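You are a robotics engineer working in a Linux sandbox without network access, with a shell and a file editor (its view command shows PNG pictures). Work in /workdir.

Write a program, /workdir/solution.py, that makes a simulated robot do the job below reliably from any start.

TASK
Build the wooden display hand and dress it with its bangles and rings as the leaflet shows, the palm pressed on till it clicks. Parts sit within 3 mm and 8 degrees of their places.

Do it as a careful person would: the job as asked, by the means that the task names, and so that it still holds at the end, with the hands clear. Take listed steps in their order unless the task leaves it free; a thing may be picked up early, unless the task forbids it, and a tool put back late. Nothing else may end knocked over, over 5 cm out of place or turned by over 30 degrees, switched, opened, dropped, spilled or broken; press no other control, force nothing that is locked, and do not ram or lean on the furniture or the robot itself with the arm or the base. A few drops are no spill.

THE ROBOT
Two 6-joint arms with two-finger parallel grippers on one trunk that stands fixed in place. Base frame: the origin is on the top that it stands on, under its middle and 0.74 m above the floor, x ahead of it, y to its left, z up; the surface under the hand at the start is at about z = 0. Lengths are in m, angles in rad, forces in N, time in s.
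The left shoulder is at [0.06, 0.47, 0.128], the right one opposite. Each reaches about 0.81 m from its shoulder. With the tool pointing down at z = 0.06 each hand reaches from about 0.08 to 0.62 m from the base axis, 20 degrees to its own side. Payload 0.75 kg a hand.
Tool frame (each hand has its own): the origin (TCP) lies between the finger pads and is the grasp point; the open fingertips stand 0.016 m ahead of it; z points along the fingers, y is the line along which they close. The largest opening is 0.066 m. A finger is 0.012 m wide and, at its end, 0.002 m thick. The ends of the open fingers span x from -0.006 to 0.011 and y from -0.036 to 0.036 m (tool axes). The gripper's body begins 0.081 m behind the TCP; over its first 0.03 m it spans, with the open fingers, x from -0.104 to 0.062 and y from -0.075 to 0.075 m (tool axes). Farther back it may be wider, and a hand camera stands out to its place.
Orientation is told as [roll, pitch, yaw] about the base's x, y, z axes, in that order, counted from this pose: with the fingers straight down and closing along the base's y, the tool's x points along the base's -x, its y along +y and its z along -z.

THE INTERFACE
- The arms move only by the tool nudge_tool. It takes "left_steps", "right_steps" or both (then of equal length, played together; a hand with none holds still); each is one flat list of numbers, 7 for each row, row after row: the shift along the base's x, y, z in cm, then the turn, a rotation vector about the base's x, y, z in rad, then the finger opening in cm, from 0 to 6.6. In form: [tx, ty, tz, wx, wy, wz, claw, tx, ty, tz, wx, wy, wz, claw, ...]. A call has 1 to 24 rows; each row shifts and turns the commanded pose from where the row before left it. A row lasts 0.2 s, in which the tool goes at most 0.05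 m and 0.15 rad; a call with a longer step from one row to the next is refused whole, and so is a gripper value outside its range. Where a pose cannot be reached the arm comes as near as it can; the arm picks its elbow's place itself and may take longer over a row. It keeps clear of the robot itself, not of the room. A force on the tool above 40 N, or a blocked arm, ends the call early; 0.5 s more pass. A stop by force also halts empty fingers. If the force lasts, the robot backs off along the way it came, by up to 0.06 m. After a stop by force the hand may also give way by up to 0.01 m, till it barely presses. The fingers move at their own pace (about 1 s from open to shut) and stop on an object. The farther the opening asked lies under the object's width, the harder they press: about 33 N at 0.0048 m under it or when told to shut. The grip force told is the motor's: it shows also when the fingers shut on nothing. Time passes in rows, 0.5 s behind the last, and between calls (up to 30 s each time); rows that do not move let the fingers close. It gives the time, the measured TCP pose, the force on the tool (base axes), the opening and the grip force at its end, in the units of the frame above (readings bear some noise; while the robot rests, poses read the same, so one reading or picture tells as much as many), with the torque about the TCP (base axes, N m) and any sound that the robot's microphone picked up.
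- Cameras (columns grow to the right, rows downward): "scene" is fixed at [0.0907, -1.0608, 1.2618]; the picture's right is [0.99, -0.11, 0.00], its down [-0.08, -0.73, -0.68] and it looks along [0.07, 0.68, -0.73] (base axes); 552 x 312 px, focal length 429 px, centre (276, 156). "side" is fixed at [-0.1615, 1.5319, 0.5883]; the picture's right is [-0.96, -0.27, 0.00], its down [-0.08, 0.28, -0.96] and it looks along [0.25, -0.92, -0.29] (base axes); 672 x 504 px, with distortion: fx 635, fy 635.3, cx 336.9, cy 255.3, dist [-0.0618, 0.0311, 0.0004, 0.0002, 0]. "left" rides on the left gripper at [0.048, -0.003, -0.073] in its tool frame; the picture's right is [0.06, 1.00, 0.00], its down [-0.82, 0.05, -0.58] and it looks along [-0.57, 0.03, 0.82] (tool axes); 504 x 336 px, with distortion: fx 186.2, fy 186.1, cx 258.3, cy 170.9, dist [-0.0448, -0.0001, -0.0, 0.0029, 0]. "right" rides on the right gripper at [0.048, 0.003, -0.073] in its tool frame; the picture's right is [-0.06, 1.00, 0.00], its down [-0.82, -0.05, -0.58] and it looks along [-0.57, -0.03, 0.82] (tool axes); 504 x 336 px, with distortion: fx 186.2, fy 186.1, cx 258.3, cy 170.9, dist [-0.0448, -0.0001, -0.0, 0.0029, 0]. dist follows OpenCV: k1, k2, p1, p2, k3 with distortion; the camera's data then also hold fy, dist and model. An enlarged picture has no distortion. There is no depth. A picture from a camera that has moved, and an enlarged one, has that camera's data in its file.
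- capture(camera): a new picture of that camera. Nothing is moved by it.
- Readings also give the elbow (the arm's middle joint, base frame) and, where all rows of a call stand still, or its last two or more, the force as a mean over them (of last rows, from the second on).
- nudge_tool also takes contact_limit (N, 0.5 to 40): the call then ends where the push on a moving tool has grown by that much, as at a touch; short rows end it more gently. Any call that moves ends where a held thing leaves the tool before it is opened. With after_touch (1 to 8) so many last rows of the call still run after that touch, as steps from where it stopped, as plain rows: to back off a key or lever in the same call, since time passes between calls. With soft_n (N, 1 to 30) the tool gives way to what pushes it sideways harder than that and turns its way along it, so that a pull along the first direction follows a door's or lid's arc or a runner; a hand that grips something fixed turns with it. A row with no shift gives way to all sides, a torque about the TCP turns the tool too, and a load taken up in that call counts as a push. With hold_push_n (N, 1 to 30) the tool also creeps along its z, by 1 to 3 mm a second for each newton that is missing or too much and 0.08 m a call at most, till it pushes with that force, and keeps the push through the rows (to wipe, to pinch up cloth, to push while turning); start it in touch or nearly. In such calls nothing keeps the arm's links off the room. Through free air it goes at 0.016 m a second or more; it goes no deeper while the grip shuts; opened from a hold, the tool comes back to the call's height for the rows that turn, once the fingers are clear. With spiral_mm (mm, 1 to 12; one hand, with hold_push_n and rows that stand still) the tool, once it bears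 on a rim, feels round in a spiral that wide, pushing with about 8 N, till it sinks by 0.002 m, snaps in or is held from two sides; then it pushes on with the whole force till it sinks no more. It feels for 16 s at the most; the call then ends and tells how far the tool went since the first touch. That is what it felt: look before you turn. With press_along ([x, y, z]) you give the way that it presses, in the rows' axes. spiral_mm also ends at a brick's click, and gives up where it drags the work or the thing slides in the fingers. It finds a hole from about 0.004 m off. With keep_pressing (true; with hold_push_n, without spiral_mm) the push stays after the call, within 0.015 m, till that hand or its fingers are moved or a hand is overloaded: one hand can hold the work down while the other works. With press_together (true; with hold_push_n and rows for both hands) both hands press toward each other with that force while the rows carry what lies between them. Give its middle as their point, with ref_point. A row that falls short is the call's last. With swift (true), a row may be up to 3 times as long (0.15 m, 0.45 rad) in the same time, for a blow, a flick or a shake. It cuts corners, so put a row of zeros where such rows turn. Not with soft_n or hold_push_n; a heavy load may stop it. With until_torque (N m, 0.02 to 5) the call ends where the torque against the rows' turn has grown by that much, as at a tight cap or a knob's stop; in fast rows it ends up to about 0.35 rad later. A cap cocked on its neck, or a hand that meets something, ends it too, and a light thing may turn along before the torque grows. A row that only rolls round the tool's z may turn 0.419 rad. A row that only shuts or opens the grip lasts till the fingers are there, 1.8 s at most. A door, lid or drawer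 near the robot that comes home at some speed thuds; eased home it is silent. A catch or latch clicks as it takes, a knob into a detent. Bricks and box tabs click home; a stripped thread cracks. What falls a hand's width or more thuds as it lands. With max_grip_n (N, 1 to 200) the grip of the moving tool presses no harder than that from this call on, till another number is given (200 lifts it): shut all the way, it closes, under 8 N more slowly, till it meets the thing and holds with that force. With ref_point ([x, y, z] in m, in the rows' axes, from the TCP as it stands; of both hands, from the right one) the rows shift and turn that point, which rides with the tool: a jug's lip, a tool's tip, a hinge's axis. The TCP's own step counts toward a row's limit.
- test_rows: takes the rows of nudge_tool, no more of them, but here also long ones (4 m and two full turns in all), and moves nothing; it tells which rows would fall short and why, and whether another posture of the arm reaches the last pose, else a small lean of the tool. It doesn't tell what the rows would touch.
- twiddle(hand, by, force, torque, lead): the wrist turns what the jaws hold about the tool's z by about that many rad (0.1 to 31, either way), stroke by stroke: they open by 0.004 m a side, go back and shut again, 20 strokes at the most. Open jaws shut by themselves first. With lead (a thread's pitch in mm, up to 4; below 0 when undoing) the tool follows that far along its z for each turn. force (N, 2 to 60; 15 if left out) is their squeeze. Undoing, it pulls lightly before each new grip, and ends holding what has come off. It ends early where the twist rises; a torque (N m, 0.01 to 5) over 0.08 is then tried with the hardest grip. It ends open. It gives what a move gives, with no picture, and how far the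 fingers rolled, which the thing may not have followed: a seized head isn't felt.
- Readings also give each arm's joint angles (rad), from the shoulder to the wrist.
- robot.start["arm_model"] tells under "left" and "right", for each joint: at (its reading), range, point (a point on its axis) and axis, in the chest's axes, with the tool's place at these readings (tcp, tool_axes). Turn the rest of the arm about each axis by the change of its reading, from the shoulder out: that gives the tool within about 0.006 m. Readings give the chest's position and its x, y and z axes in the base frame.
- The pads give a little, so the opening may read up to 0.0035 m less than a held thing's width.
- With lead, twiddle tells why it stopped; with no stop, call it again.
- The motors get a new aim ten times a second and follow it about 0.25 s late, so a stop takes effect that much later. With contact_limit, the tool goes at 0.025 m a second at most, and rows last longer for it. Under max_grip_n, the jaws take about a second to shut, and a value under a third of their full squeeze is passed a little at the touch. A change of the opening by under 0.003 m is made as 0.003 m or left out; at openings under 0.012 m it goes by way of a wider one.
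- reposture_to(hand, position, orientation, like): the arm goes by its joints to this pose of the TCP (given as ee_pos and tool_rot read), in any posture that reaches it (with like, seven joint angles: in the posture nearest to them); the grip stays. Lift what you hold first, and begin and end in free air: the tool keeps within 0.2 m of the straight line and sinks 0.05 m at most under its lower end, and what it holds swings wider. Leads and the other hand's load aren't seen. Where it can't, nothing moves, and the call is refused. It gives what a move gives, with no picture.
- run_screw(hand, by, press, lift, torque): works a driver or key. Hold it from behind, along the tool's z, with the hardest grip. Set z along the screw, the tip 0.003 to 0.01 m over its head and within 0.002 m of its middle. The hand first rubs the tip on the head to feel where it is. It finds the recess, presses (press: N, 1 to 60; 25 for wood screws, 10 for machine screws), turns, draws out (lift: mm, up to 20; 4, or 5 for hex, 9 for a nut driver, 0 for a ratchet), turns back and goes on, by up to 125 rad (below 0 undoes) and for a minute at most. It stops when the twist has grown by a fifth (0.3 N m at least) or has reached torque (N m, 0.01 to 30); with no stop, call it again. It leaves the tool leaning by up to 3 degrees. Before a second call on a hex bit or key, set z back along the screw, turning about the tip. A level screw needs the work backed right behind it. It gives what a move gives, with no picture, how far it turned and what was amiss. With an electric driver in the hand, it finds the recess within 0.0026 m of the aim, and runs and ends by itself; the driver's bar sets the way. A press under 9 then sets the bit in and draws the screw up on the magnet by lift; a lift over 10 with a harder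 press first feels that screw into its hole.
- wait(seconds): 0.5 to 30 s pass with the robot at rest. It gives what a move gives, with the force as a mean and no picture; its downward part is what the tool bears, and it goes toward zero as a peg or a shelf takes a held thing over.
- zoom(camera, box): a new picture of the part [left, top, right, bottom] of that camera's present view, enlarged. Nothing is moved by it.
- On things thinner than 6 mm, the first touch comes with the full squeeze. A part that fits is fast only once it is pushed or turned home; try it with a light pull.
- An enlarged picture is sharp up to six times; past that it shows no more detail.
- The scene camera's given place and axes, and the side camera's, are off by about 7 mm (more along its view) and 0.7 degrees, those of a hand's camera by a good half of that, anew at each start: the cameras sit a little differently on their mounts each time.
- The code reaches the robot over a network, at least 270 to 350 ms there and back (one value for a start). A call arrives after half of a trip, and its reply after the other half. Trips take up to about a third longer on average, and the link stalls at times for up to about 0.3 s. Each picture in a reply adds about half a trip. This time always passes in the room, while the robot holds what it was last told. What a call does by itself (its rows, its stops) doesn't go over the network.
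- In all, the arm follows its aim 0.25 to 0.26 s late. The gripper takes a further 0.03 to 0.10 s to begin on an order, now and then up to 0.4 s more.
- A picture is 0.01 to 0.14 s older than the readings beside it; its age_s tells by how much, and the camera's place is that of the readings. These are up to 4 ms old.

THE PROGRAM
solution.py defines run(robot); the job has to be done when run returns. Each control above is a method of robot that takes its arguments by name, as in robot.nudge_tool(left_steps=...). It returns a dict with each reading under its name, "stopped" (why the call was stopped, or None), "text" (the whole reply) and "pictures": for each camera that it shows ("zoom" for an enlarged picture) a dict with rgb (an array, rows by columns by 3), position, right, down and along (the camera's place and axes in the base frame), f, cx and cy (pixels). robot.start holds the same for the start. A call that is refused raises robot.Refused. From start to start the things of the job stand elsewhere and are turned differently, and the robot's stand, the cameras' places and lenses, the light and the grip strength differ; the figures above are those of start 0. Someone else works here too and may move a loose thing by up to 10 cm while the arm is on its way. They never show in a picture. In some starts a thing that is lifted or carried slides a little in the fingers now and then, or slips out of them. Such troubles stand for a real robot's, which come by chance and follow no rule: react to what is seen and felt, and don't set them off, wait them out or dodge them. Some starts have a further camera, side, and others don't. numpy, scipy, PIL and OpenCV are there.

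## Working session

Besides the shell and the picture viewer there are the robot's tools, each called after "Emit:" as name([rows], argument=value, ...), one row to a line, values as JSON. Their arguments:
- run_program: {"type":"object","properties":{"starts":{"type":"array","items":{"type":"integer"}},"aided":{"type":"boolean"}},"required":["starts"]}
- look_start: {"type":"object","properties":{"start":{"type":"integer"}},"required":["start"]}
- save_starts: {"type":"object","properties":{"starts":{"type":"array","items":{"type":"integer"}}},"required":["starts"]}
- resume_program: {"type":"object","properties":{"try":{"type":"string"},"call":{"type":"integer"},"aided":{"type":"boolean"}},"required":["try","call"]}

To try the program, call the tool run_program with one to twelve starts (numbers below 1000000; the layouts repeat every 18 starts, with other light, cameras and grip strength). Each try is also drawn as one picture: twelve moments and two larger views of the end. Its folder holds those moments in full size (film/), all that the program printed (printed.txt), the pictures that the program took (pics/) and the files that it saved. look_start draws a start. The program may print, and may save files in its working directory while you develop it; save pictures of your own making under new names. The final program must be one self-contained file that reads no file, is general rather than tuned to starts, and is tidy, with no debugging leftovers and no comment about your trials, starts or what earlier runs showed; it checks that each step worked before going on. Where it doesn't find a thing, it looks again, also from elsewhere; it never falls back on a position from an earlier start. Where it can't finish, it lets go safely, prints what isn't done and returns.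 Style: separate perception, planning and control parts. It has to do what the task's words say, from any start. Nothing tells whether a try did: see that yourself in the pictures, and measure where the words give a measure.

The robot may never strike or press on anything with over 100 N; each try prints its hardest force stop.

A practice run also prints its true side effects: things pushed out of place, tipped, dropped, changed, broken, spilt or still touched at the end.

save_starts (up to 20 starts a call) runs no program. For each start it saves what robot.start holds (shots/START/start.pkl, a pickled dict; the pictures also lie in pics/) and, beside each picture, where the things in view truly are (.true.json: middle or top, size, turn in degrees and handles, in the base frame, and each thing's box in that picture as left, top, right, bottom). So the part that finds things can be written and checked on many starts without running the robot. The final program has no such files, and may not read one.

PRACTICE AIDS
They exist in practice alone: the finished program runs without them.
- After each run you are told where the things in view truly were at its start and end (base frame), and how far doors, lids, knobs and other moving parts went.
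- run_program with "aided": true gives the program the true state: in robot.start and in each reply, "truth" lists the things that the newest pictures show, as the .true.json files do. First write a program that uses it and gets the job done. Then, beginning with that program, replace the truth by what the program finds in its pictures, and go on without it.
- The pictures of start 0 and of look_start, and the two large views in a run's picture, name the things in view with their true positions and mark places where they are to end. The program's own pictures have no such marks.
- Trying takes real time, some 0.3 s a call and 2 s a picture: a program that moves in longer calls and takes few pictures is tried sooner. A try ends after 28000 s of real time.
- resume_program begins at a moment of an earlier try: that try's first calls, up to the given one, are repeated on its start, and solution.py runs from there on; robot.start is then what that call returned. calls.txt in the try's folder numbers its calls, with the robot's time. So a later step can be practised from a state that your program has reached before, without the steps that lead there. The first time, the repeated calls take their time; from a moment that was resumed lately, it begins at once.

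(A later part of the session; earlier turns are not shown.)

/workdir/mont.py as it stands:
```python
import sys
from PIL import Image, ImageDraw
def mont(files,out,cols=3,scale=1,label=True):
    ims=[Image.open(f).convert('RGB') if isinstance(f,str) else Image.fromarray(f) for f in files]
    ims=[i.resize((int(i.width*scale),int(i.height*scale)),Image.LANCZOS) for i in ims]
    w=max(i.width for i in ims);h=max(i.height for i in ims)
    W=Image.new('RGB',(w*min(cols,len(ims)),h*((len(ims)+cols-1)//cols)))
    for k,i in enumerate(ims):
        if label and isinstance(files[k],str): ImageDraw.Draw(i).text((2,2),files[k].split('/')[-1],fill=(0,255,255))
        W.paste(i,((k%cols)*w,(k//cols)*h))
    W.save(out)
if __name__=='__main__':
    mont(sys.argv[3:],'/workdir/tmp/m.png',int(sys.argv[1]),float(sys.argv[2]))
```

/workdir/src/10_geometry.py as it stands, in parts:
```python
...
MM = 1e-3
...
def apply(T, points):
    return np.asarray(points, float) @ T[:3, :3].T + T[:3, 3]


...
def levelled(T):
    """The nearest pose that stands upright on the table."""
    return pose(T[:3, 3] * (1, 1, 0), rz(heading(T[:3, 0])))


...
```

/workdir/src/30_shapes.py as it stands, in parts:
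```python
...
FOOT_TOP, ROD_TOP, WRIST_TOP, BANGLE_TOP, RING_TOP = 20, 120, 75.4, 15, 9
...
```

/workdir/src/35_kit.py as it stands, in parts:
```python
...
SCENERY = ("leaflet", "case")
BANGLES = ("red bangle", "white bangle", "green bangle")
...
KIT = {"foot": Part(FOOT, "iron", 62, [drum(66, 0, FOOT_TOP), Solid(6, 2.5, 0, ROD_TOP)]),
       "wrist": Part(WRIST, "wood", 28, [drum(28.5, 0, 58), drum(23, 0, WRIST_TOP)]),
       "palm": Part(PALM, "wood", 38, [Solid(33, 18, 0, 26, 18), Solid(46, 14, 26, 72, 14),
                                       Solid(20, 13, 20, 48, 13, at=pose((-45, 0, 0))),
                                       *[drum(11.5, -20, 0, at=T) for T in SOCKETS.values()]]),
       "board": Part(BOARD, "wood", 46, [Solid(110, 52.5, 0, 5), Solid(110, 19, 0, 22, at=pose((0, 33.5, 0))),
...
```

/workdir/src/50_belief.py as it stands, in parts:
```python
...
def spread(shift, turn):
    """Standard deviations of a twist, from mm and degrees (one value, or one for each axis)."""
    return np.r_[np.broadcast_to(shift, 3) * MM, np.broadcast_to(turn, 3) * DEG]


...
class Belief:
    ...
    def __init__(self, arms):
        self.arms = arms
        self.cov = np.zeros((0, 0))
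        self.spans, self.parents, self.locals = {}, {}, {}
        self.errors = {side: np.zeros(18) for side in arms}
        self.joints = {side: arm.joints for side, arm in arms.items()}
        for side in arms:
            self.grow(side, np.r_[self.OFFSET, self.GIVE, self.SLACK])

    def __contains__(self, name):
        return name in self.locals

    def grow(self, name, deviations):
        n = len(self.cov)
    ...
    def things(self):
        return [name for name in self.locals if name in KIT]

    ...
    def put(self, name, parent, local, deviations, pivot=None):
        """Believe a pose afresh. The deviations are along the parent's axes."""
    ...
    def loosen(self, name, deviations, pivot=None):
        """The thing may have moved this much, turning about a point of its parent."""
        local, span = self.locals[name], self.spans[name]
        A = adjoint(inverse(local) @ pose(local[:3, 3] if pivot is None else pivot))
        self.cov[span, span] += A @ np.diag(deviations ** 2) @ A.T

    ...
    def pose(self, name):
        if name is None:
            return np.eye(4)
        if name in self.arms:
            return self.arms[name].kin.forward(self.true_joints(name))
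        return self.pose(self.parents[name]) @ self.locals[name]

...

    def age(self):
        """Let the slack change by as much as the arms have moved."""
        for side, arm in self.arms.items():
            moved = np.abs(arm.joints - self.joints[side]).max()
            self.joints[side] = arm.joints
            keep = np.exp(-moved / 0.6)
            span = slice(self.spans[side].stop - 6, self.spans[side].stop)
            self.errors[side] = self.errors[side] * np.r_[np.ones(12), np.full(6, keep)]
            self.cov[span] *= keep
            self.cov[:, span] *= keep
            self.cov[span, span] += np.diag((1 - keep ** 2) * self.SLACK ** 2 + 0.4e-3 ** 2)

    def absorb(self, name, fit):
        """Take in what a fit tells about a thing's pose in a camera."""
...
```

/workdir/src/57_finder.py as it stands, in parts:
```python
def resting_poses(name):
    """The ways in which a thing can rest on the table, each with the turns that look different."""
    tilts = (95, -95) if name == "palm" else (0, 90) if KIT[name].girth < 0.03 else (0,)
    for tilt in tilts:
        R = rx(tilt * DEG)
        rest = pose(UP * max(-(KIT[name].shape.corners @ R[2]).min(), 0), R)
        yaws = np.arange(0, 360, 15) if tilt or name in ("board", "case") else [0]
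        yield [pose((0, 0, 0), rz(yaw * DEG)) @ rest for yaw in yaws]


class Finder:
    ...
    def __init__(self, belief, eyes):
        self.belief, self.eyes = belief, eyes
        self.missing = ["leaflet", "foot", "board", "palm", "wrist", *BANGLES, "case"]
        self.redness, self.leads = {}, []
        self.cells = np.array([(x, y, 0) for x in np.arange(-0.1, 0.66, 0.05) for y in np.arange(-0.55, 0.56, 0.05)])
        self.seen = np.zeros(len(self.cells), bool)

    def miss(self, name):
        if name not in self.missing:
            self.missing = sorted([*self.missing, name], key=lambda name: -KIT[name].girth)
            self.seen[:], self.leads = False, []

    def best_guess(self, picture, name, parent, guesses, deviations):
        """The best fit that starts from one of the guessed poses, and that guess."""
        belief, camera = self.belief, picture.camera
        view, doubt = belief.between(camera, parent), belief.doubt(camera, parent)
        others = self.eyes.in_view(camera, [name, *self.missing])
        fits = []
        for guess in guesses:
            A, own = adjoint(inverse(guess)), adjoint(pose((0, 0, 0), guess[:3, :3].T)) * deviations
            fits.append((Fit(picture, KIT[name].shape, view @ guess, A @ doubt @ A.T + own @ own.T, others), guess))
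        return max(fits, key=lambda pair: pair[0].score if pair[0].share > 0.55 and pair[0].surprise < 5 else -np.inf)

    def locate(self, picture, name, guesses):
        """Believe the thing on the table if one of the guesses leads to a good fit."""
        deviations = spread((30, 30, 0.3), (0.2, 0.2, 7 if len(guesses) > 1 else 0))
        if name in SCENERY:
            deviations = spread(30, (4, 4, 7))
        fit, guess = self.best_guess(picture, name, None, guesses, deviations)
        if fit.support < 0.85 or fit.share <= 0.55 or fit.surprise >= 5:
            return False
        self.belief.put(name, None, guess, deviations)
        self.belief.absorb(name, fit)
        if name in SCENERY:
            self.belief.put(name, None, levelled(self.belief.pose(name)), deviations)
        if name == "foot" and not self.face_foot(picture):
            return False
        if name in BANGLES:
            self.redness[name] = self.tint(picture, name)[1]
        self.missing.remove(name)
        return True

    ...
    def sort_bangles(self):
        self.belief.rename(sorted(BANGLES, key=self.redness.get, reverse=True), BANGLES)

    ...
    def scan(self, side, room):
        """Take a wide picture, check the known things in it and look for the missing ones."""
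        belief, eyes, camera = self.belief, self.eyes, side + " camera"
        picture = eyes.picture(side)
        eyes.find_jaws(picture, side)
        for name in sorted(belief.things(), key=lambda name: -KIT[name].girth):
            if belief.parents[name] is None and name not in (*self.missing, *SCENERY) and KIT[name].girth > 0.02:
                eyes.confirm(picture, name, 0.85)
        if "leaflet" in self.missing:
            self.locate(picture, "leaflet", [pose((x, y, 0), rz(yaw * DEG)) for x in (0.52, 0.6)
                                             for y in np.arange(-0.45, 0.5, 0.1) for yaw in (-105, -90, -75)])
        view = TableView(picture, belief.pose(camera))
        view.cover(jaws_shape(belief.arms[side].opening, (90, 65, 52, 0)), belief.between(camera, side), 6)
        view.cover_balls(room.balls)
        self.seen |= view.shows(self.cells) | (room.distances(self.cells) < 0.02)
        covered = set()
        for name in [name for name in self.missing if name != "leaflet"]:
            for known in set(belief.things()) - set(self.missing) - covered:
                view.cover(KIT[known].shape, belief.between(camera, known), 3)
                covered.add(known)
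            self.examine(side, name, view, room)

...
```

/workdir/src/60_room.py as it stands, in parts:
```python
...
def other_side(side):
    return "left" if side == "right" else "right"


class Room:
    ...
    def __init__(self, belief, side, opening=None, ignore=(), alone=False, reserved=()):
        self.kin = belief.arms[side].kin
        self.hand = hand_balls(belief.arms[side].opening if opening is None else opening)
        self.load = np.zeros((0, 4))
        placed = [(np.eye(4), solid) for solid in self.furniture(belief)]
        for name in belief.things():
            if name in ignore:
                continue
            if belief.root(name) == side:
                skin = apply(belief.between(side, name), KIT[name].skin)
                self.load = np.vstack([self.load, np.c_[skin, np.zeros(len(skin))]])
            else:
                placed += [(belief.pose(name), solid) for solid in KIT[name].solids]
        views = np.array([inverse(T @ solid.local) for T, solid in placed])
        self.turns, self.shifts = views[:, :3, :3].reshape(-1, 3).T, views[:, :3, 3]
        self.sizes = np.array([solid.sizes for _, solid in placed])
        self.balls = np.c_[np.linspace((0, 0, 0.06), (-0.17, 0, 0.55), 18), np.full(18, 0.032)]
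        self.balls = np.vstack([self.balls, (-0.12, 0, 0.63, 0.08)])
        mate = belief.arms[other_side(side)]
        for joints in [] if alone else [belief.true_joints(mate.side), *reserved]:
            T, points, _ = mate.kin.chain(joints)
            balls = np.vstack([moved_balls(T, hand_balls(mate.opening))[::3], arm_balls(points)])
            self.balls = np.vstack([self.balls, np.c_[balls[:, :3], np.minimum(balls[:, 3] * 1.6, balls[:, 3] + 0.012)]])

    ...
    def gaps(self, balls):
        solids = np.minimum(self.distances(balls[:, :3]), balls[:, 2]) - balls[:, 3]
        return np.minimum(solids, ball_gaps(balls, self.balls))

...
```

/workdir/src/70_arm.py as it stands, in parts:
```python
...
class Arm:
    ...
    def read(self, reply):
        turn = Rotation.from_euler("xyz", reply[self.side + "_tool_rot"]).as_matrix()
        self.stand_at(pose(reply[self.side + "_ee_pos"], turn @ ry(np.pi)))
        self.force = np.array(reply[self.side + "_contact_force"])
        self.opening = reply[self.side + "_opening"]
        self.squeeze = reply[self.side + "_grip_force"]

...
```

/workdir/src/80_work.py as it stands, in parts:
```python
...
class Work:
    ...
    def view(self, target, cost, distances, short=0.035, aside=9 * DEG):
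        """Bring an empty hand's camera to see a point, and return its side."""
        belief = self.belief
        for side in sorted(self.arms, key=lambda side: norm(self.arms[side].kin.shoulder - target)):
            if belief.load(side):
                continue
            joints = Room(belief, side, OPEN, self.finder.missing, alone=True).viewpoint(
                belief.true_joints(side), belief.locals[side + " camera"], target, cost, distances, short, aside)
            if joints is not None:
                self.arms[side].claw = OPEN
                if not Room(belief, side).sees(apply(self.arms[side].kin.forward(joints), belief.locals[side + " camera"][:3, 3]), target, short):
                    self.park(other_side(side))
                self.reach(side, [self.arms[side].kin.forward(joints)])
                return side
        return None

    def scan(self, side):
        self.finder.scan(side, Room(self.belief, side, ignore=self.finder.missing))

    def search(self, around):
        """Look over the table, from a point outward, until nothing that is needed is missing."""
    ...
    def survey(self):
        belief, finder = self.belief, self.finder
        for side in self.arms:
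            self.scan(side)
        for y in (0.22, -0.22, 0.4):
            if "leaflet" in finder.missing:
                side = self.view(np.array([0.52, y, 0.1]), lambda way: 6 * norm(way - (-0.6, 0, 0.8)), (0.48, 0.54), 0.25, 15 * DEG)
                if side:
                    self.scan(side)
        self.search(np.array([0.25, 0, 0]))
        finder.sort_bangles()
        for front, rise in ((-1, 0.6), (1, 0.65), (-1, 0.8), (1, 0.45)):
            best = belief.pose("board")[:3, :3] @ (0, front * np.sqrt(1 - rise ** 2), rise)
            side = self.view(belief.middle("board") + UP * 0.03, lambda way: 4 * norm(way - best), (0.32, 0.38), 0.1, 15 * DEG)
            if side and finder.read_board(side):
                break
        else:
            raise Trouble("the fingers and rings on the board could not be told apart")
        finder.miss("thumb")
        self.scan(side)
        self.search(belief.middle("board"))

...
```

Emit:
run_program(starts=[13,5,9,11], aided=true)

```text
start 13: the program ran to its end; ended at 38 s after 26 calls; force stops 0; side effects: none; picture: runs/018_start13/film.png
truly, at the start (base frame, m): display foot middle [0.219, -0.151, 0.06], turned 1.0 degrees; wooden wrist middle [0.404, -0.333, 0.038], turned 21.0 degrees; resin bangle middle [0.286, -0.348, 0.008], turned 167.0 degrees; resin bangle middle [0.426, -0.04, 0.008], turned 63.0 degrees; resin bangle middle [0.413, -0.438, 0.008], turned 59.0 degrees; wooden thumb middle [0.256, 0.3, 0.009], turned 168.0 degrees; medium wooden finger middle [0.24, 0.243, 0.049], turned -102.0 degrees; long wooden finger middle [0.222, 0.159, 0.056], turned -102.0 degrees; medium wooden finger middle [0.205, 0.074, 0.049], turned -102.0 degrees; short wooden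 finger middle [0.231, 0.201, 0.041], turned -102.0 degrees; band ring middle [0.165, 0.17, 0.023], turned -102.0 degrees; band ring middle [0.151, 0.102, 0.023], turned -102.0 degrees; band ring middle [0.179, 0.239, 0.023], turned -102.0 degrees; wooden palm middle [0.437, -0.21, 0.015], turned -169.0 degrees; leaflet middle [0.566, 0.247, 0.133], turned -80.0 degrees; peg board middle [0.19, 0.165, 0.012], turned -102.0 degrees
truly, at the end (base frame, m): display foot middle [0.219, -0.151, 0.06], turned 1.0 degrees; wooden wrist middle [0.404, -0.333, 0.038], turned 21.0 degrees; resin bangle middle [0.286, -0.348, 0.008], turned 167.0 degrees; resin bangle middle [0.426, -0.04, 0.008], turned 63.0 degrees; resin bangle middle [0.413, -0.438, 0.008], turned 59.0 degrees; wooden thumb middle [0.256, 0.3, 0.009], turned 168.0 degrees; medium wooden finger middle [0.24, 0.243, 0.049], turned -102.0 degrees; long wooden finger middle [0.222, 0.159, 0.056], turned -102.0 degrees; medium wooden finger middle [0.205, 0.074, 0.049], turned -102.0 degrees; short wooden finger middle [0.231, 0.201, 0.041], turned -102.0 degrees; band ring middle [0.165, 0.17, 0.023], turned -102.0 degrees; band ring middle [0.151, 0.102, 0.023], turned -102.0 degrees; band ring middle [0.179, 0.239, 0.023], turned -102.0 degrees; wooden palm middle [0.437, -0.21, 0.015], turned -169.0 degrees; peg board middle [0.19, 0.165, 0.012], turned -102.0 degrees; necklace case middle [0.66, -0.54, 0.053], turned -87.0 degrees
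5   0.2] [  -0.2    0.2 -102.6]
    [25] l palm: NO sup 0.82 sh 0.86 sur 0.4 d [-0.1  0.1 -0.1] -> [ 436.3 -259.6   18.9] [  10.8 -127.6 -117. ]
    [25] l red bangle: ok sup 0.96 sh 1.00 sur 1.9 d [-0.7 -0.1 -0.9] -> [ 288.9 -349.6    0. ] [-0. -0. -0.]
    [25] l white bangle: ok sup 0.92 sh 0.40 sur 1.3 d [0.2 0.4 0.7] -> [433.2 -41.7  -0. ] [-0.1  0.  -0. ]
    [25] l green bangle: NO sup 0.84 sh 0.96 sur 0.7 d [-0.1 -0.  -0.3] -> [ 415.2 -441.3   -0. ] [-0.  -0.1  0. ]
    [25] l wrist: ok sup 0.90 sh 0.93 sur 2.3 d [-1.  -1.1  0.2] -> [ 407.5 -335.9    0.2] [ 0.  -0.1 -0. ]
    [26] GUESS thumb x1 sup 0.13 sh 0.81 sur 1.9 score -205 at [193.3 259.3  12.9] [0.1 0.  0. ] 0.0s
    [26] GUESS thumb x24 sup 0.95 sh 0.93 sur 2.9 score 256 at [262.4 283.    9.9] [ 12.4 121.  121.2] 1.0s
                                                                                                                                                                                                                                                                                                                                                                                                                                                                                                                                                                                                                                                                                                                                                                                                                                                                                                                                                                                                                                                                                                                                                                                                                                                                                                                                                                                                                                                                                                                                                            
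 leaf 70/-7 boar 9/-1 foot 5/-2 wris 4 red  4 whit 8 gree 4 palm 6/-1 inde 10 midd 10 thir 8 litt 10 gold 9 silv 8 blue 10 thum 10 cpu 9 {'r': -0.7, 'w': 0.73, 'g': -0.12} [-86, 0, 86, -43, 0, 70, -70]

start 5: the program ran to its end; ended at 281 s after 148 calls; force stops 0; side effects: none; picture: runs/018_start5/film.png
truly, at the start (base frame, m): display foot middle [0.185, -0.065, 0.06], turned 97.0 degrees; wooden wrist middle [0.234, -0.205, 0.038], turned -51.0 degrees; resin bangle middle [0.052, -0.318, 0.008], turned 128.0 degrees; resin bangle middle [0.245, -0.323, 0.008], turned -88.0 degrees; resin bangle middle [0.389, -0.204, 0.008], turned 6.0 degrees; wooden thumb middle [0.325, 0.06, 0.032], turned -42.0 degrees; medium wooden finger middle [0.171, 0.287, 0.049], turned -76.0 degrees; long wooden finger middle [0.192, 0.203, 0.056], turned -76.0 degrees; medium wooden finger middle [0.214, 0.12, 0.049], turned -76.0 degrees; short wooden finger middle [0.181, 0.245, 0.041], turned -76.0 degrees; band ring middle [0.135, 0.189, 0.023], turned -76.0 degrees; band ring middle [0.152, 0.121, 0.023], turned -76.0 degrees; band ring middle [0.117, 0.256, 0.023], turned -76.0 degrees; wooden palm middle [0.011, -0.127, 0.015], turned 22.0 degrees; leaflet middle [0.518, 0.241, 0.133], turned -98.0 degrees; peg board middle [0.16, 0.195, 0.012], turned -76.0 degrees
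truly, at the end (base frame, m): display foot middle [0.185, -0.089, 0.06], turned 77.0 degrees; wooden wrist middle [0.234, -0.205, 0.038], turned -51.0 degrees; resin bangle middle [0.052, -0.318, 0.008], turned 128.0 degrees; resin bangle middle [0.245, -0.323, 0.008], turned -88.0 degrees; resin bangle middle [0.389, -0.204, 0.008], turned 6.0 degrees; wooden thumb middle [0.325, 0.06, 0.032], turned -42.0 degrees; medium wooden finger middle [0.171, 0.287, 0.049], turned -76.0 degrees; long wooden finger middle [0.192, 0.203, 0.056], turned -76.0 degrees; medium wooden finger middle [0.214, 0.12, 0.049], turned -76.0 degrees; short wooden finger middle [0.181, 0.245, 0.041], turned -76.0 degrees; band ring middle [0.135, 0.189, 0.023], turned -76.0 degrees; band ring middle [0.152, 0.121, 0.023], turned -76.0 degrees; band ring middle [0.117, 0.256, 0.023], turned -76.0 degrees; wooden palm middle [0.011, -0.127, 0.015], turned 22.0 degrees; leaflet middle [0.518, 0.241, 0.133], turned -98.0 degrees; peg board middle [0.16, 0.195, 0.012], turned -76.0 degrees
.2] [ -0.2   0.3 -75.7]
    [147] r red bangle: ok sup 1.00 sh 0.58 sur 1.3 d [-1.  -0.1 -1.1] -> [ 392.9 -204.9   -0. ] [-0.   0.1 -0. ]
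    [147] r green bangle: NO sup 0.67 sh 0.83 sur 1.3 d [ 0.1  0.3 -0.5] -> [ 247.9 -324.9   -0.2] [ 0.1 -0.1 -0. ]
    [147] r wrist: ok sup 1.00 sh 0.65 sur 1.0 d [ 0.   0.2 -0.2] -> [ 237.1 -205.6   -0.1] [ 0.2 -0.1  0. ]
    [148] GUESS foot x1 sup 0.77 sh 1.00 sur 2.8 score 272 at [187.1 -89.5  -0.2] [-0.6  0.1  0. ] 0.1s
Traceback (most recent call last):
  File "solution.py", line 1926, in run
    W.survey()
    ~~~~~~~~^^
  File "solution.py", line 1656, in survey
    self.search(np.array([0.25, 0, 0]))
    ~~~~~~~~~~~^^^^^^^^^^^^^^^^^^^^^^^^
  File "solution.py", line 1645, in search
    raise Trouble("not found: " + ", ".join(name for name in finder.missing if name != "case"))
<run_path>.Trouble: not found: foot
                                                                                                                                                                                                                                                                                                                                                                                                                                                                                                                                                                                                                                                                                                                                                                                                                                                                                                                                                                                                                                                                                                                                                                                                                                                                                                                                                                                                                                                                                                                                                            
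Trouble('not found: foot') wris 3 leaf 13/0 boar 2/0 palm 2/0 red  4 whit 3 gree 4 cpu 40 {'r': -0.75, 'w': 0.92, 'g': -0.09} []

start 9: the program ran to its end; ended at 411 s after 244 calls; force stops 0; side effects: none; picture: runs/018_start9/film.png
truly, at the start (base frame, m): display foot middle [0.442, -0.006, 0.06], turned 18.0 degrees; wooden wrist middle [0.122, -0.28, 0.038], turned -91.0 degrees; resin bangle middle [0.248, -0.396, 0.008], turned 40.0 degrees; resin bangle middle [0.282, -0.238, 0.008], turned 174.0 degrees; resin bangle middle [0.476, -0.311, 0.008], turned 141.0 degrees; wooden thumb middle [0.385, 0.131, 0.032], turned 44.0 degrees; medium wooden finger middle [0.284, 0.339, 0.049], turned -92.0 degrees; long wooden finger middle [0.281, 0.253, 0.056], turned -92.0 degrees; medium wooden finger middle [0.278, 0.167, 0.049], turned -92.0 degrees; short wooden finger middle [0.282, 0.296, 0.041], turned -92.0 degrees; band ring middle [0.222, 0.255, 0.023], turned -92.0 degrees; band ring middle [0.22, 0.185, 0.023], turned -92.0 degrees; band ring middle [0.224, 0.325, 0.023], turned -92.0 degrees; wooden palm middle [0.256, -0.032, 0.015], turned 45.0 degrees; leaflet middle [0.537, 0.369, 0.133], turned -89.0 degrees; peg board middle [0.247, 0.254, 0.012], turned -92.0 degrees
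truly, at the end (base frame, m): display foot middle [0.442, -0.006, 0.06], turned 18.0 degrees; wooden wrist middle [0.122, -0.28, 0.038], turned -91.0 degrees; resin bangle middle [0.248, -0.396, 0.008], turned 40.0 degrees; resin bangle middle [0.282, -0.238, 0.008], turned 174.0 degrees; resin bangle middle [0.476, -0.311, 0.008], turned 141.0 degrees; wooden thumb middle [0.385, 0.131, 0.032], turned 44.0 degrees; medium wooden finger middle [0.284, 0.339, 0.049], turned -92.0 degrees; long wooden finger middle [0.281, 0.253, 0.056], turned -92.0 degrees; medium wooden finger middle [0.278, 0.167, 0.049], turned -92.0 degrees; short wooden finger middle [0.282, 0.296, 0.041], turned -92.0 degrees; band ring middle [0.222, 0.255, 0.023], turned -92.0 degrees; band ring middle [0.22, 0.185, 0.023], turned -92.0 degrees; band ring middle [0.224, 0.325, 0.023], turned -92.0 degrees; wooden palm middle [0.256, -0.032, 0.015], turned 45.0 degrees; peg board middle [0.247, 0.254, 0.012], turned -92.0 degrees; leaflet middle [0.537, 0.369, 0.133], turned -89.0 degrees
 66.0/0
    [242] r red bangle: ok sup 0.99 sh 0.79 sur 0.8 d [-0.   1.8 -0.4] -> [ 246.9 -401.1   -0.2] [ 0.3 -0.  -0. ]
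    [242] r wrist: NO sup 0.08 sh 0.28 sur 1.6 d [-0.9 -1.   0.3] -> [ 121.7 -282.6   -0.5] [0.1 0.2 0. ]
    [243] GUESS green bangle x1 sup 0.73 sh 1.00 sur 0.8 score 728 at [ 283.8 -242.7   -0.6] [-0.1  0.1  0. ] 0.1s
    [244] GUESS green bangle x1 sup 0.01 sh 0.98 sur 1.1 score -1436 at [ 238.9 -486.6    0.1] [-0. -0. -0.] 0.0s
Traceback (most recent call last):
  File "solution.py", line 1926, in run
    W.survey()
    ~~~~~~~~^^
  File "solution.py", line 1656, in survey
    self.search(np.array([0.25, 0, 0]))
    ~~~~~~~~~~~^^^^^^^^^^^^^^^^^^^^^^^^
  File "solution.py", line 1645, in search
    raise Trouble("not found: " + ", ".join(name for name in finder.missing if name != "case"))
<run_path>.Trouble: not found: green bangle
                                                                                                                                                                                                                                                                                                                                                                                                                                                                                                                                                                                                                                                                                                                                                                                                                                                                                                                                                                                                                                                                                                                                                                                                                                                                                                                                                                                                                                                                                                                                                            
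Trouble('not found: green bangle') leaf 113/1 boar 5/-0 palm 4/-1 red  5 whit 6 foot 5/-1 wris 3 cpu 49 {'r': 0.27, 'w': -0.73} []

start 11: the program ran to its end; ended at 310 s after 156 calls; force stops 0; side effects: none; picture: runs/018_start11/film.png
truly, at the start (base frame, m): display foot middle [0.404, -0.096, 0.06], turned -102.0 degrees; wooden wrist middle [0.136, -0.321, 0.038], turned -14.0 degrees; resin bangle middle [0.218, -0.495, 0.008], turned -50.0 degrees; resin bangle middle [0.376, -0.364, 0.008], turned 121.0 degrees; resin bangle middle [0.342, -0.506, 0.008], turned 85.0 degrees; wooden thumb middle [0.207, -0.041, 0.032], turned 71.0 degrees; medium wooden finger middle [0.213, 0.24, 0.049], turned -61.0 degrees; long wooden finger middle [0.255, 0.165, 0.056], turned -61.0 degrees; medium wooden finger middle [0.297, 0.09, 0.049], turned -61.0 degrees; short wooden finger middle [0.234, 0.202, 0.041], turned -61.0 degrees; band ring middle [0.204, 0.136, 0.023], turned -61.0 degrees; band ring middle [0.238, 0.075, 0.023], turned -61.0 degrees; band ring middle [0.169, 0.197, 0.023], turned -61.0 degrees; wooden palm middle [0.211, -0.191, 0.015], turned 40.0 degrees; peg board middle [0.226, 0.149, 0.012], turned -61.0 degrees; leaflet middle [0.594, 0.243, 0.133], turned -107.0 degrees
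truly, at the end (base frame, m): display foot middle [0.404, -0.096, 0.06], turned -102.0 degrees; wooden wrist middle [0.136, -0.321, 0.038], turned -14.0 degrees; resin bangle middle [0.218, -0.495, 0.008], turned -50.0 degrees; resin bangle middle [0.376, -0.364, 0.008], turned 121.0 degrees; resin bangle middle [0.342, -0.506, 0.008], turned 85.0 degrees; wooden thumb middle [0.207, -0.041, 0.032], turned 71.0 degrees; medium wooden finger middle [0.213, 0.24, 0.049], turned -61.0 degrees; long wooden finger middle [0.255, 0.165, 0.056], turned -61.0 degrees; medium wooden finger middle [0.297, 0.09, 0.049], turned -61.0 degrees; short wooden finger middle [0.234, 0.202, 0.041], turned -61.0 degrees; band ring middle [0.204, 0.136, 0.023], turned -61.0 degrees; band ring middle [0.238, 0.075, 0.023], turned -61.0 degrees; band ring middle [0.169, 0.197, 0.023], turned -61.0 degrees; wooden palm middle [0.211, -0.191, 0.015], turned 40.0 degrees; leaflet middle [0.594, 0.243, 0.133], turned -107.0 degrees; centre key block middle [0.215, 0.85, 0.059], turned -84.0 degrees
45.4   19.1] [90.7 32.9 30.5]
    [155] r red bangle: ok sup 1.00 sh 0.18 sur 0.4 d [-0.3  0.3  0.1] -> [ 342.8 -507.4    0. ] [-0. -0.  0.]
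    [155] r green bangle: ok sup 0.90 sh 1.00 sur 1.6 d [-0.5  0.2 -0.8] -> [ 377.3 -365.    -0.1] [ 0.  -0.1 -0. ]
    [155] r wrist: NO sup 0.00 sh 0.44 sur 1.0 d [ 0.1 -0.2 -0.9] -> [ 135.6 -320.6   -0.4] [-0.   0.1 -0. ]
    [156] GUESS foot x1 sup 0.67 sh 1.00 sur 1.8 score 146 at [406.  -95.5   0.1] [0.2 0.4 0. ] 0.0s
Traceback (most recent call last):
  File "solution.py", line 1926, in run
    W.survey()
    ~~~~~~~~^^
  File "solution.py", line 1656, in survey
    self.search(np.array([0.25, 0, 0]))
    ~~~~~~~~~~~^^^^^^^^^^^^^^^^^^^^^^^^
  File "solution.py", line 1645, in search
    raise Trouble("not found: " + ", ".join(name for name in finder.missing if name != "case"))
<run_path>.Trouble: not found: foot
                                                                                                                                                                                                                                                                                                                                                                                                                                                                                                                                                                                                                                                                                                                                                                                                                                                                                                                                                                                                                                                                                                                                                                                                                                                                                                                                                                                                                                                                                                                                                            
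Trouble('not found: foot') boar 3/0 red  2 whit 1 leaf 18/1 palm 2/0 wris 1 gree 2 cpu 39 {'r': -0.64, 'w': 0.18, 'g': -0.09} []
```

```bash
cd /workdir
grep -E "GUESS leaf" runs/018_start{13,9,5,11}/printed.txt | cut -c10-150; grep -hE "GUESS foot" runs/018_start5/printed.txt | awk '$6>0.5' | cut -c1-110 | head -12;  grep -hE "GUESS green" runs/018_start9/printed.txt | awk '$7>0.5 {printf "%s %s; ",$1,$7}'; python3 mont.py 3 1 runs/018_start5/v0148.png runs/018_start9/v0243.png runs/018_start11/v0156.png
```

```text
start13/printed.txt:    [5] GUESS leaflet x60 sup 0.98 sh 0.67 sur 2.2 score 361 at [534.7 223.7  -5.8] [  1.4  -4.  -84.6] 1.0s
start9/printed.txt:    [5] GUESS leaflet x60 sup 0.94 sh 0.57 sur 1.9 score 162 at [545.6 282.6 -35.7] [ -4.4   7.6 -87.7] 0.9s
start5/printed.txt:    [5] GUESS leaflet x60 sup 0.71 sh 0.77 sur 2.5 score 247 at [546.8 238.7 -18. ] [ -1.    1.7 -90.7] 1.2s
start5/printed.txt:    [10] GUESS leaflet x60 sup 0.80 sh 0.70 sur 3.6 score 357 at [ 604.6 -426.4    4.8] [  9.1 -11.9 -91.4] 1.2s
start5/printed.txt:    [18] GUESS leaflet x60 sup 0.98 sh 0.85 sur 3.0 score 446 at [514.2 238.2 -12.9] [ -2.2   1.4 -96.7] 1.5s
start11/printed.txt:    [5] GUESS leaflet x60 sup 0.79 sh 0.57 sur 3.8 score 203 at [641.  245.8 -30.2] [  1.6   5.4 -93.2] 0.8s
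start11/printed.txt:    [7] GUESS leaflet x60 sup 0.67 sh 0.62 sur 4.1 score 137 at [ 514.2 -373.5 -114.6] [  1.2  -3.  -88.8] 0.9s
start11/printed.txt:    [16] GUESS leaflet x60 sup 1.00 sh 0.60 sur 1.0 score 328 at [596.5 261.2   3.7] [  -3.4    2.7 -106.2] 1.5s
    [19] GUESS foot x1 sup 0.75 sh 1.00 sur 1.0 score 260 at [184.4 -72.1   1.1] [ 0.2 -0.7 -1.1] 0.0s
    [25] GUESS foot x1 sup 0.73 sh 1.00 sur 2.3 score 285 at [191.9 -71.    0.9] [-0.4 -0.7  0.1] 0.0s
    [43] GUESS foot x1 sup 0.68 sh 1.00 sur 2.2 score 193 at [188.8 -67.    0.8] [-0.3 -0.4  0.1] 0.0s
    [52] GUESS foot x1 sup 0.68 sh 1.00 sur 2.6 score 195 at [189.9 -65.2  -0.5] [ 0.1 -0.7  0. ] 0.0s
    [56] GUESS foot x1 sup 0.70 sh 1.00 sur 0.7 score 257 at [188.6 -65.9   0.1] [ 0.  -0.1 -0. ] 0.0s
    [59] GUESS foot x1 sup 0.68 sh 0.85 sur 0.7 score 174 at [186.6 -64.2   0.4] [-0.1 -0.   0. ] 0.0s
    [100] GUESS foot x1 sup 0.55 sh 0.94 sur 3.9 score -87 at [188.5 -92.5   1.3] [ 1.  -0.1  0. ] 0.0s
    [110] GUESS foot x1 sup 0.66 sh 0.78 sur 3.1 score 53 at [187.4 -89.3  -1.1] [-0.7  0.1  0. ] 0.1s
    [119] GUESS foot x1 sup 0.80 sh 0.81 sur 2.0 score 144 at [187.1 -90.   -0.9] [-0.2  0.2 -0. ] 0.1s
    [148] GUESS foot x1 sup 0.77 sh 1.00 sur 2.8 score 272 at [187.1 -89.5  -0.2] [-0.6  0.1  0. ] 0.1s
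[15] 0.73; [18] 0.54; [25] 0.64; [28] 0.79; [32] 0.82; [35] 0.79; [36] 0.54; [39] 0.54; [41] 0.62; [51] 0.71; [61] 0.52; [67] 0.65; [71] 0.52; [78] 0.82; [81] 0.74; [100] 0.78; [110] 0.78; [113] 0.70; [121] 0.70; [130] 0.79; [137] 0.66; [143] 0.69; [146] 0.75; [152] 0.84; [160] 0.76; [176] 0.54; [179] 0.66; [182] 0.69; [190] 0.77; [199] 0.66; [205] 0.55; [209] 0.78; [224] 0.52; [231] 0.80; [234] 0.56; [243] 0.73; 
```

View /workdir/tmp/m.png

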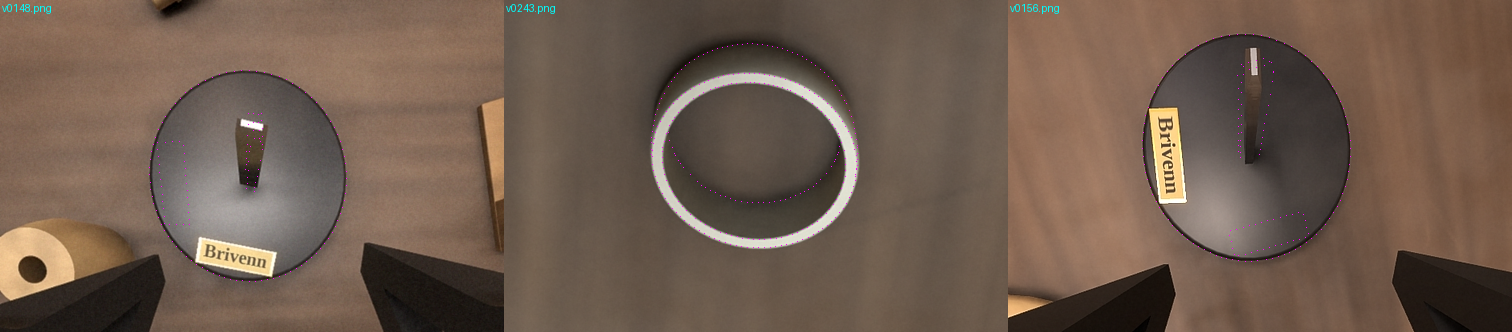

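```bash
cd /workdir
python3 - <<'EOF'
s=open('src/50_belief.py').read()
s=s.replace('''        self.errors = {side''','''        self.missing = []
        self.errors = {side''',1)
s=s.replace('''        return name in self.locals

''','''        """Whether the place of a thing, and of all that it rests on, is known."""
        known = name in self.locals and name not in self.missing
        return known and (self.parents[name] not in KIT or self.parents[name] in self)

''',1)
s=s.replace('if name in KIT]','if name in KIT and name in self]')
s=s.replace('''    def age(self):''','''    def unsettle(self):
        """Trust less what has been learnt so far."""
        for side in self.arms:
            self.cov[self.spans[side], self.spans[side]] += np.diag(np.r_[self.OFFSET, self.GIVE, self.SLACK] / 4) ** 2
        for name in self.things():
            if self.parents[name] is None:
                self.loosen(name, spread((3, 3, 0), (0, 0, 1)))

    def age(self):''')
open('src/50_belief.py','w').write(s)

s=open('src/57_finder.py').read()
s=s.replace('self.missing = ["leaflet"','belief.missing = ["leaflet"')
s=s.replace('''        if name not in self.missing:
            self.missing = sorted([*self.missing, name], key=lambda name: -KIT[name].girth)
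            self.seen[:], self.leads = False, []''','''        self.belief.missing = sorted({*self.belief.missing, name}, key=lambda name: (-KIT[name].girth, name))
        self.seen[:], self.leads = False, []''')
s=s.replace('[name, *self.missing]','[name]').replace('self.missing.remove','self.belief.missing.remove')
s=s.replace('name in ("board", "case")','name in ("foot", "board", "case")')
s=s.replace('''        """Believe the thing on the table if one of the guesses leads to a good fit."""
        deviations = spread((30, 30, 0.3), (0.2, 0.2, 7 if len(guesses) > 1 else 0))
        if name in SCENERY:
            deviations = spread(30, (4, 4, 7))
        fit, guess = self.best_guess(picture, name, None, guesses, deviations)
        if fit.support < 0.85 or fit.share <= 0.55 or fit.surprise >= 5:
            return False
        self.belief.put(name, None, guess, deviations)
        self.belief.absorb(name, fit)
        if name in SCENERY:
            self.belief.put(name, None, levelled(self.belief.pose(name)), deviations)
''','''        """Believe the thing on the table if a guess leads to a good fit. Only a sure fit also corrects the arm."""
        turn = 7 if len(guesses) > 1 else 0
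        level, loose = spread((30, 30, 0.3), (0.2, 0.2, turn)), spread((40, 40, 15), (3, 3, turn))
        fit, guess = self.best_guess(picture, name, None, guesses, loose if name in SCENERY else level)
        if fit.support < (0.9 if name == "leaflet" else 0.65 if name in BANGLES else 0.8) or not fit.likely():
            return False
        self.belief.put(name, None, guess, loose if name in SCENERY or fit.support < 0.88 else level)
        self.belief.absorb(name, fit)
''')
s=s.replace('pair[0].share > 0.55 and pair[0].surprise < 5','pair[0].likely()')
s=s.replace('name not in (*self.missing, *SCENERY)','name not in SCENERY').replace('"leaflet" in self.missing','"leaflet" in belief.missing').replace('for name in self.missing if','for name in belief.missing if').replace(' - set(self.missing) - covered',' - covered')
open('src/57_finder.py','w').write(s)
s=open('src/40_pictures.py').read()
s=s.rstrip('\n')+'''

    def likely(self):
        """Whether enough is in view, near enough to where it was expected, to tell what it is."""
        return self.share > 0.55 and self.surprise < 5


'''
open('src/40_pictures.py','w').write(s)

s=open('src/60_room.py').read()
s=s.replace('''        mate = belief.arms[other_side(side)]
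''','''        lowest = (apply(belief.pose(side), np.vstack([self.hand, self.load])[:, :3]))[:, 2].min()
        self.floor = np.clip(lowest - 0.03, 0, ROD_TOP * MM) if set(belief.missing) - set(SCENERY) else 0
        mate = belief.arms[other_side(side)]
''',1)
s=s.replace('balls[:, 2]) - balls[:, 3]','balls[:, 2] - self.floor) - balls[:, 3]')
open('src/60_room.py','w').write(s)
s=open('src/80_work.py').read()
s=s.replace('OPEN, self.finder.missing, alone','OPEN, alone').replace(', ignore=self.finder.missing','').replace('finder.missing','self.belief.missing')
a=s.index('        for y in (0.22, -0.22, 0.4):'); b=s.index('        self.search(np.array([0.25, 0, 0]))'); blk=s[a:b]
s=s[:a]+s[b:]
s=s.replace('        finder.sort_bangles()\n','        finder.sort_bangles()\n        finder.miss("leaflet")\n'+blk)
s=s.replace('set(self.belief.missing) - {"case"}','set(self.belief.missing) - set(SCENERY)')
open('src/80_work.py','w').write(s)
EOF
grep -n "missing" src/57_finder.py src/80_work.py | cut -c1-140; python3 mont.py 3 0.8 runs/018_start9/v0005.png runs/018_start13/v0005.png runs/018_start5/v0018.png
```

```text
src/57_finder.py:16:        belief.missing = ["leaflet", "foot", "board", "palm", "wrist", *BANGLES, "case"]
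src/57_finder.py:22:        self.belief.missing = sorted({*self.belief.missing, name}, key=lambda name: (-KIT[name].girth, name))
src/57_finder.py:49:        self.belief.missing.remove(name)
src/57_finder.py:98:        """Take a wide picture, check the known things in it and look for the missing ones."""
src/57_finder.py:105:        if "leaflet" in belief.missing:
src/57_finder.py:113:        for name in [name for name in belief.missing if name != "leaflet"]:
src/80_work.py:59:        """Look over the table, from a point outward, until nothing that is needed is missing."""
src/80_work.py:62:            while set(self.belief.missing) - set(SCENERY):
src/80_work.py:63:                finder.leads = [(name, spot) for name, spot in finder.leads if name in self.belief.missing and name != "ca
src/80_work.py:82:        raise Trouble("not found: " + ", ".join(name for name in self.belief.missing if name != "case"))
src/80_work.py:92:            if "leaflet" in self.belief.missing:
```

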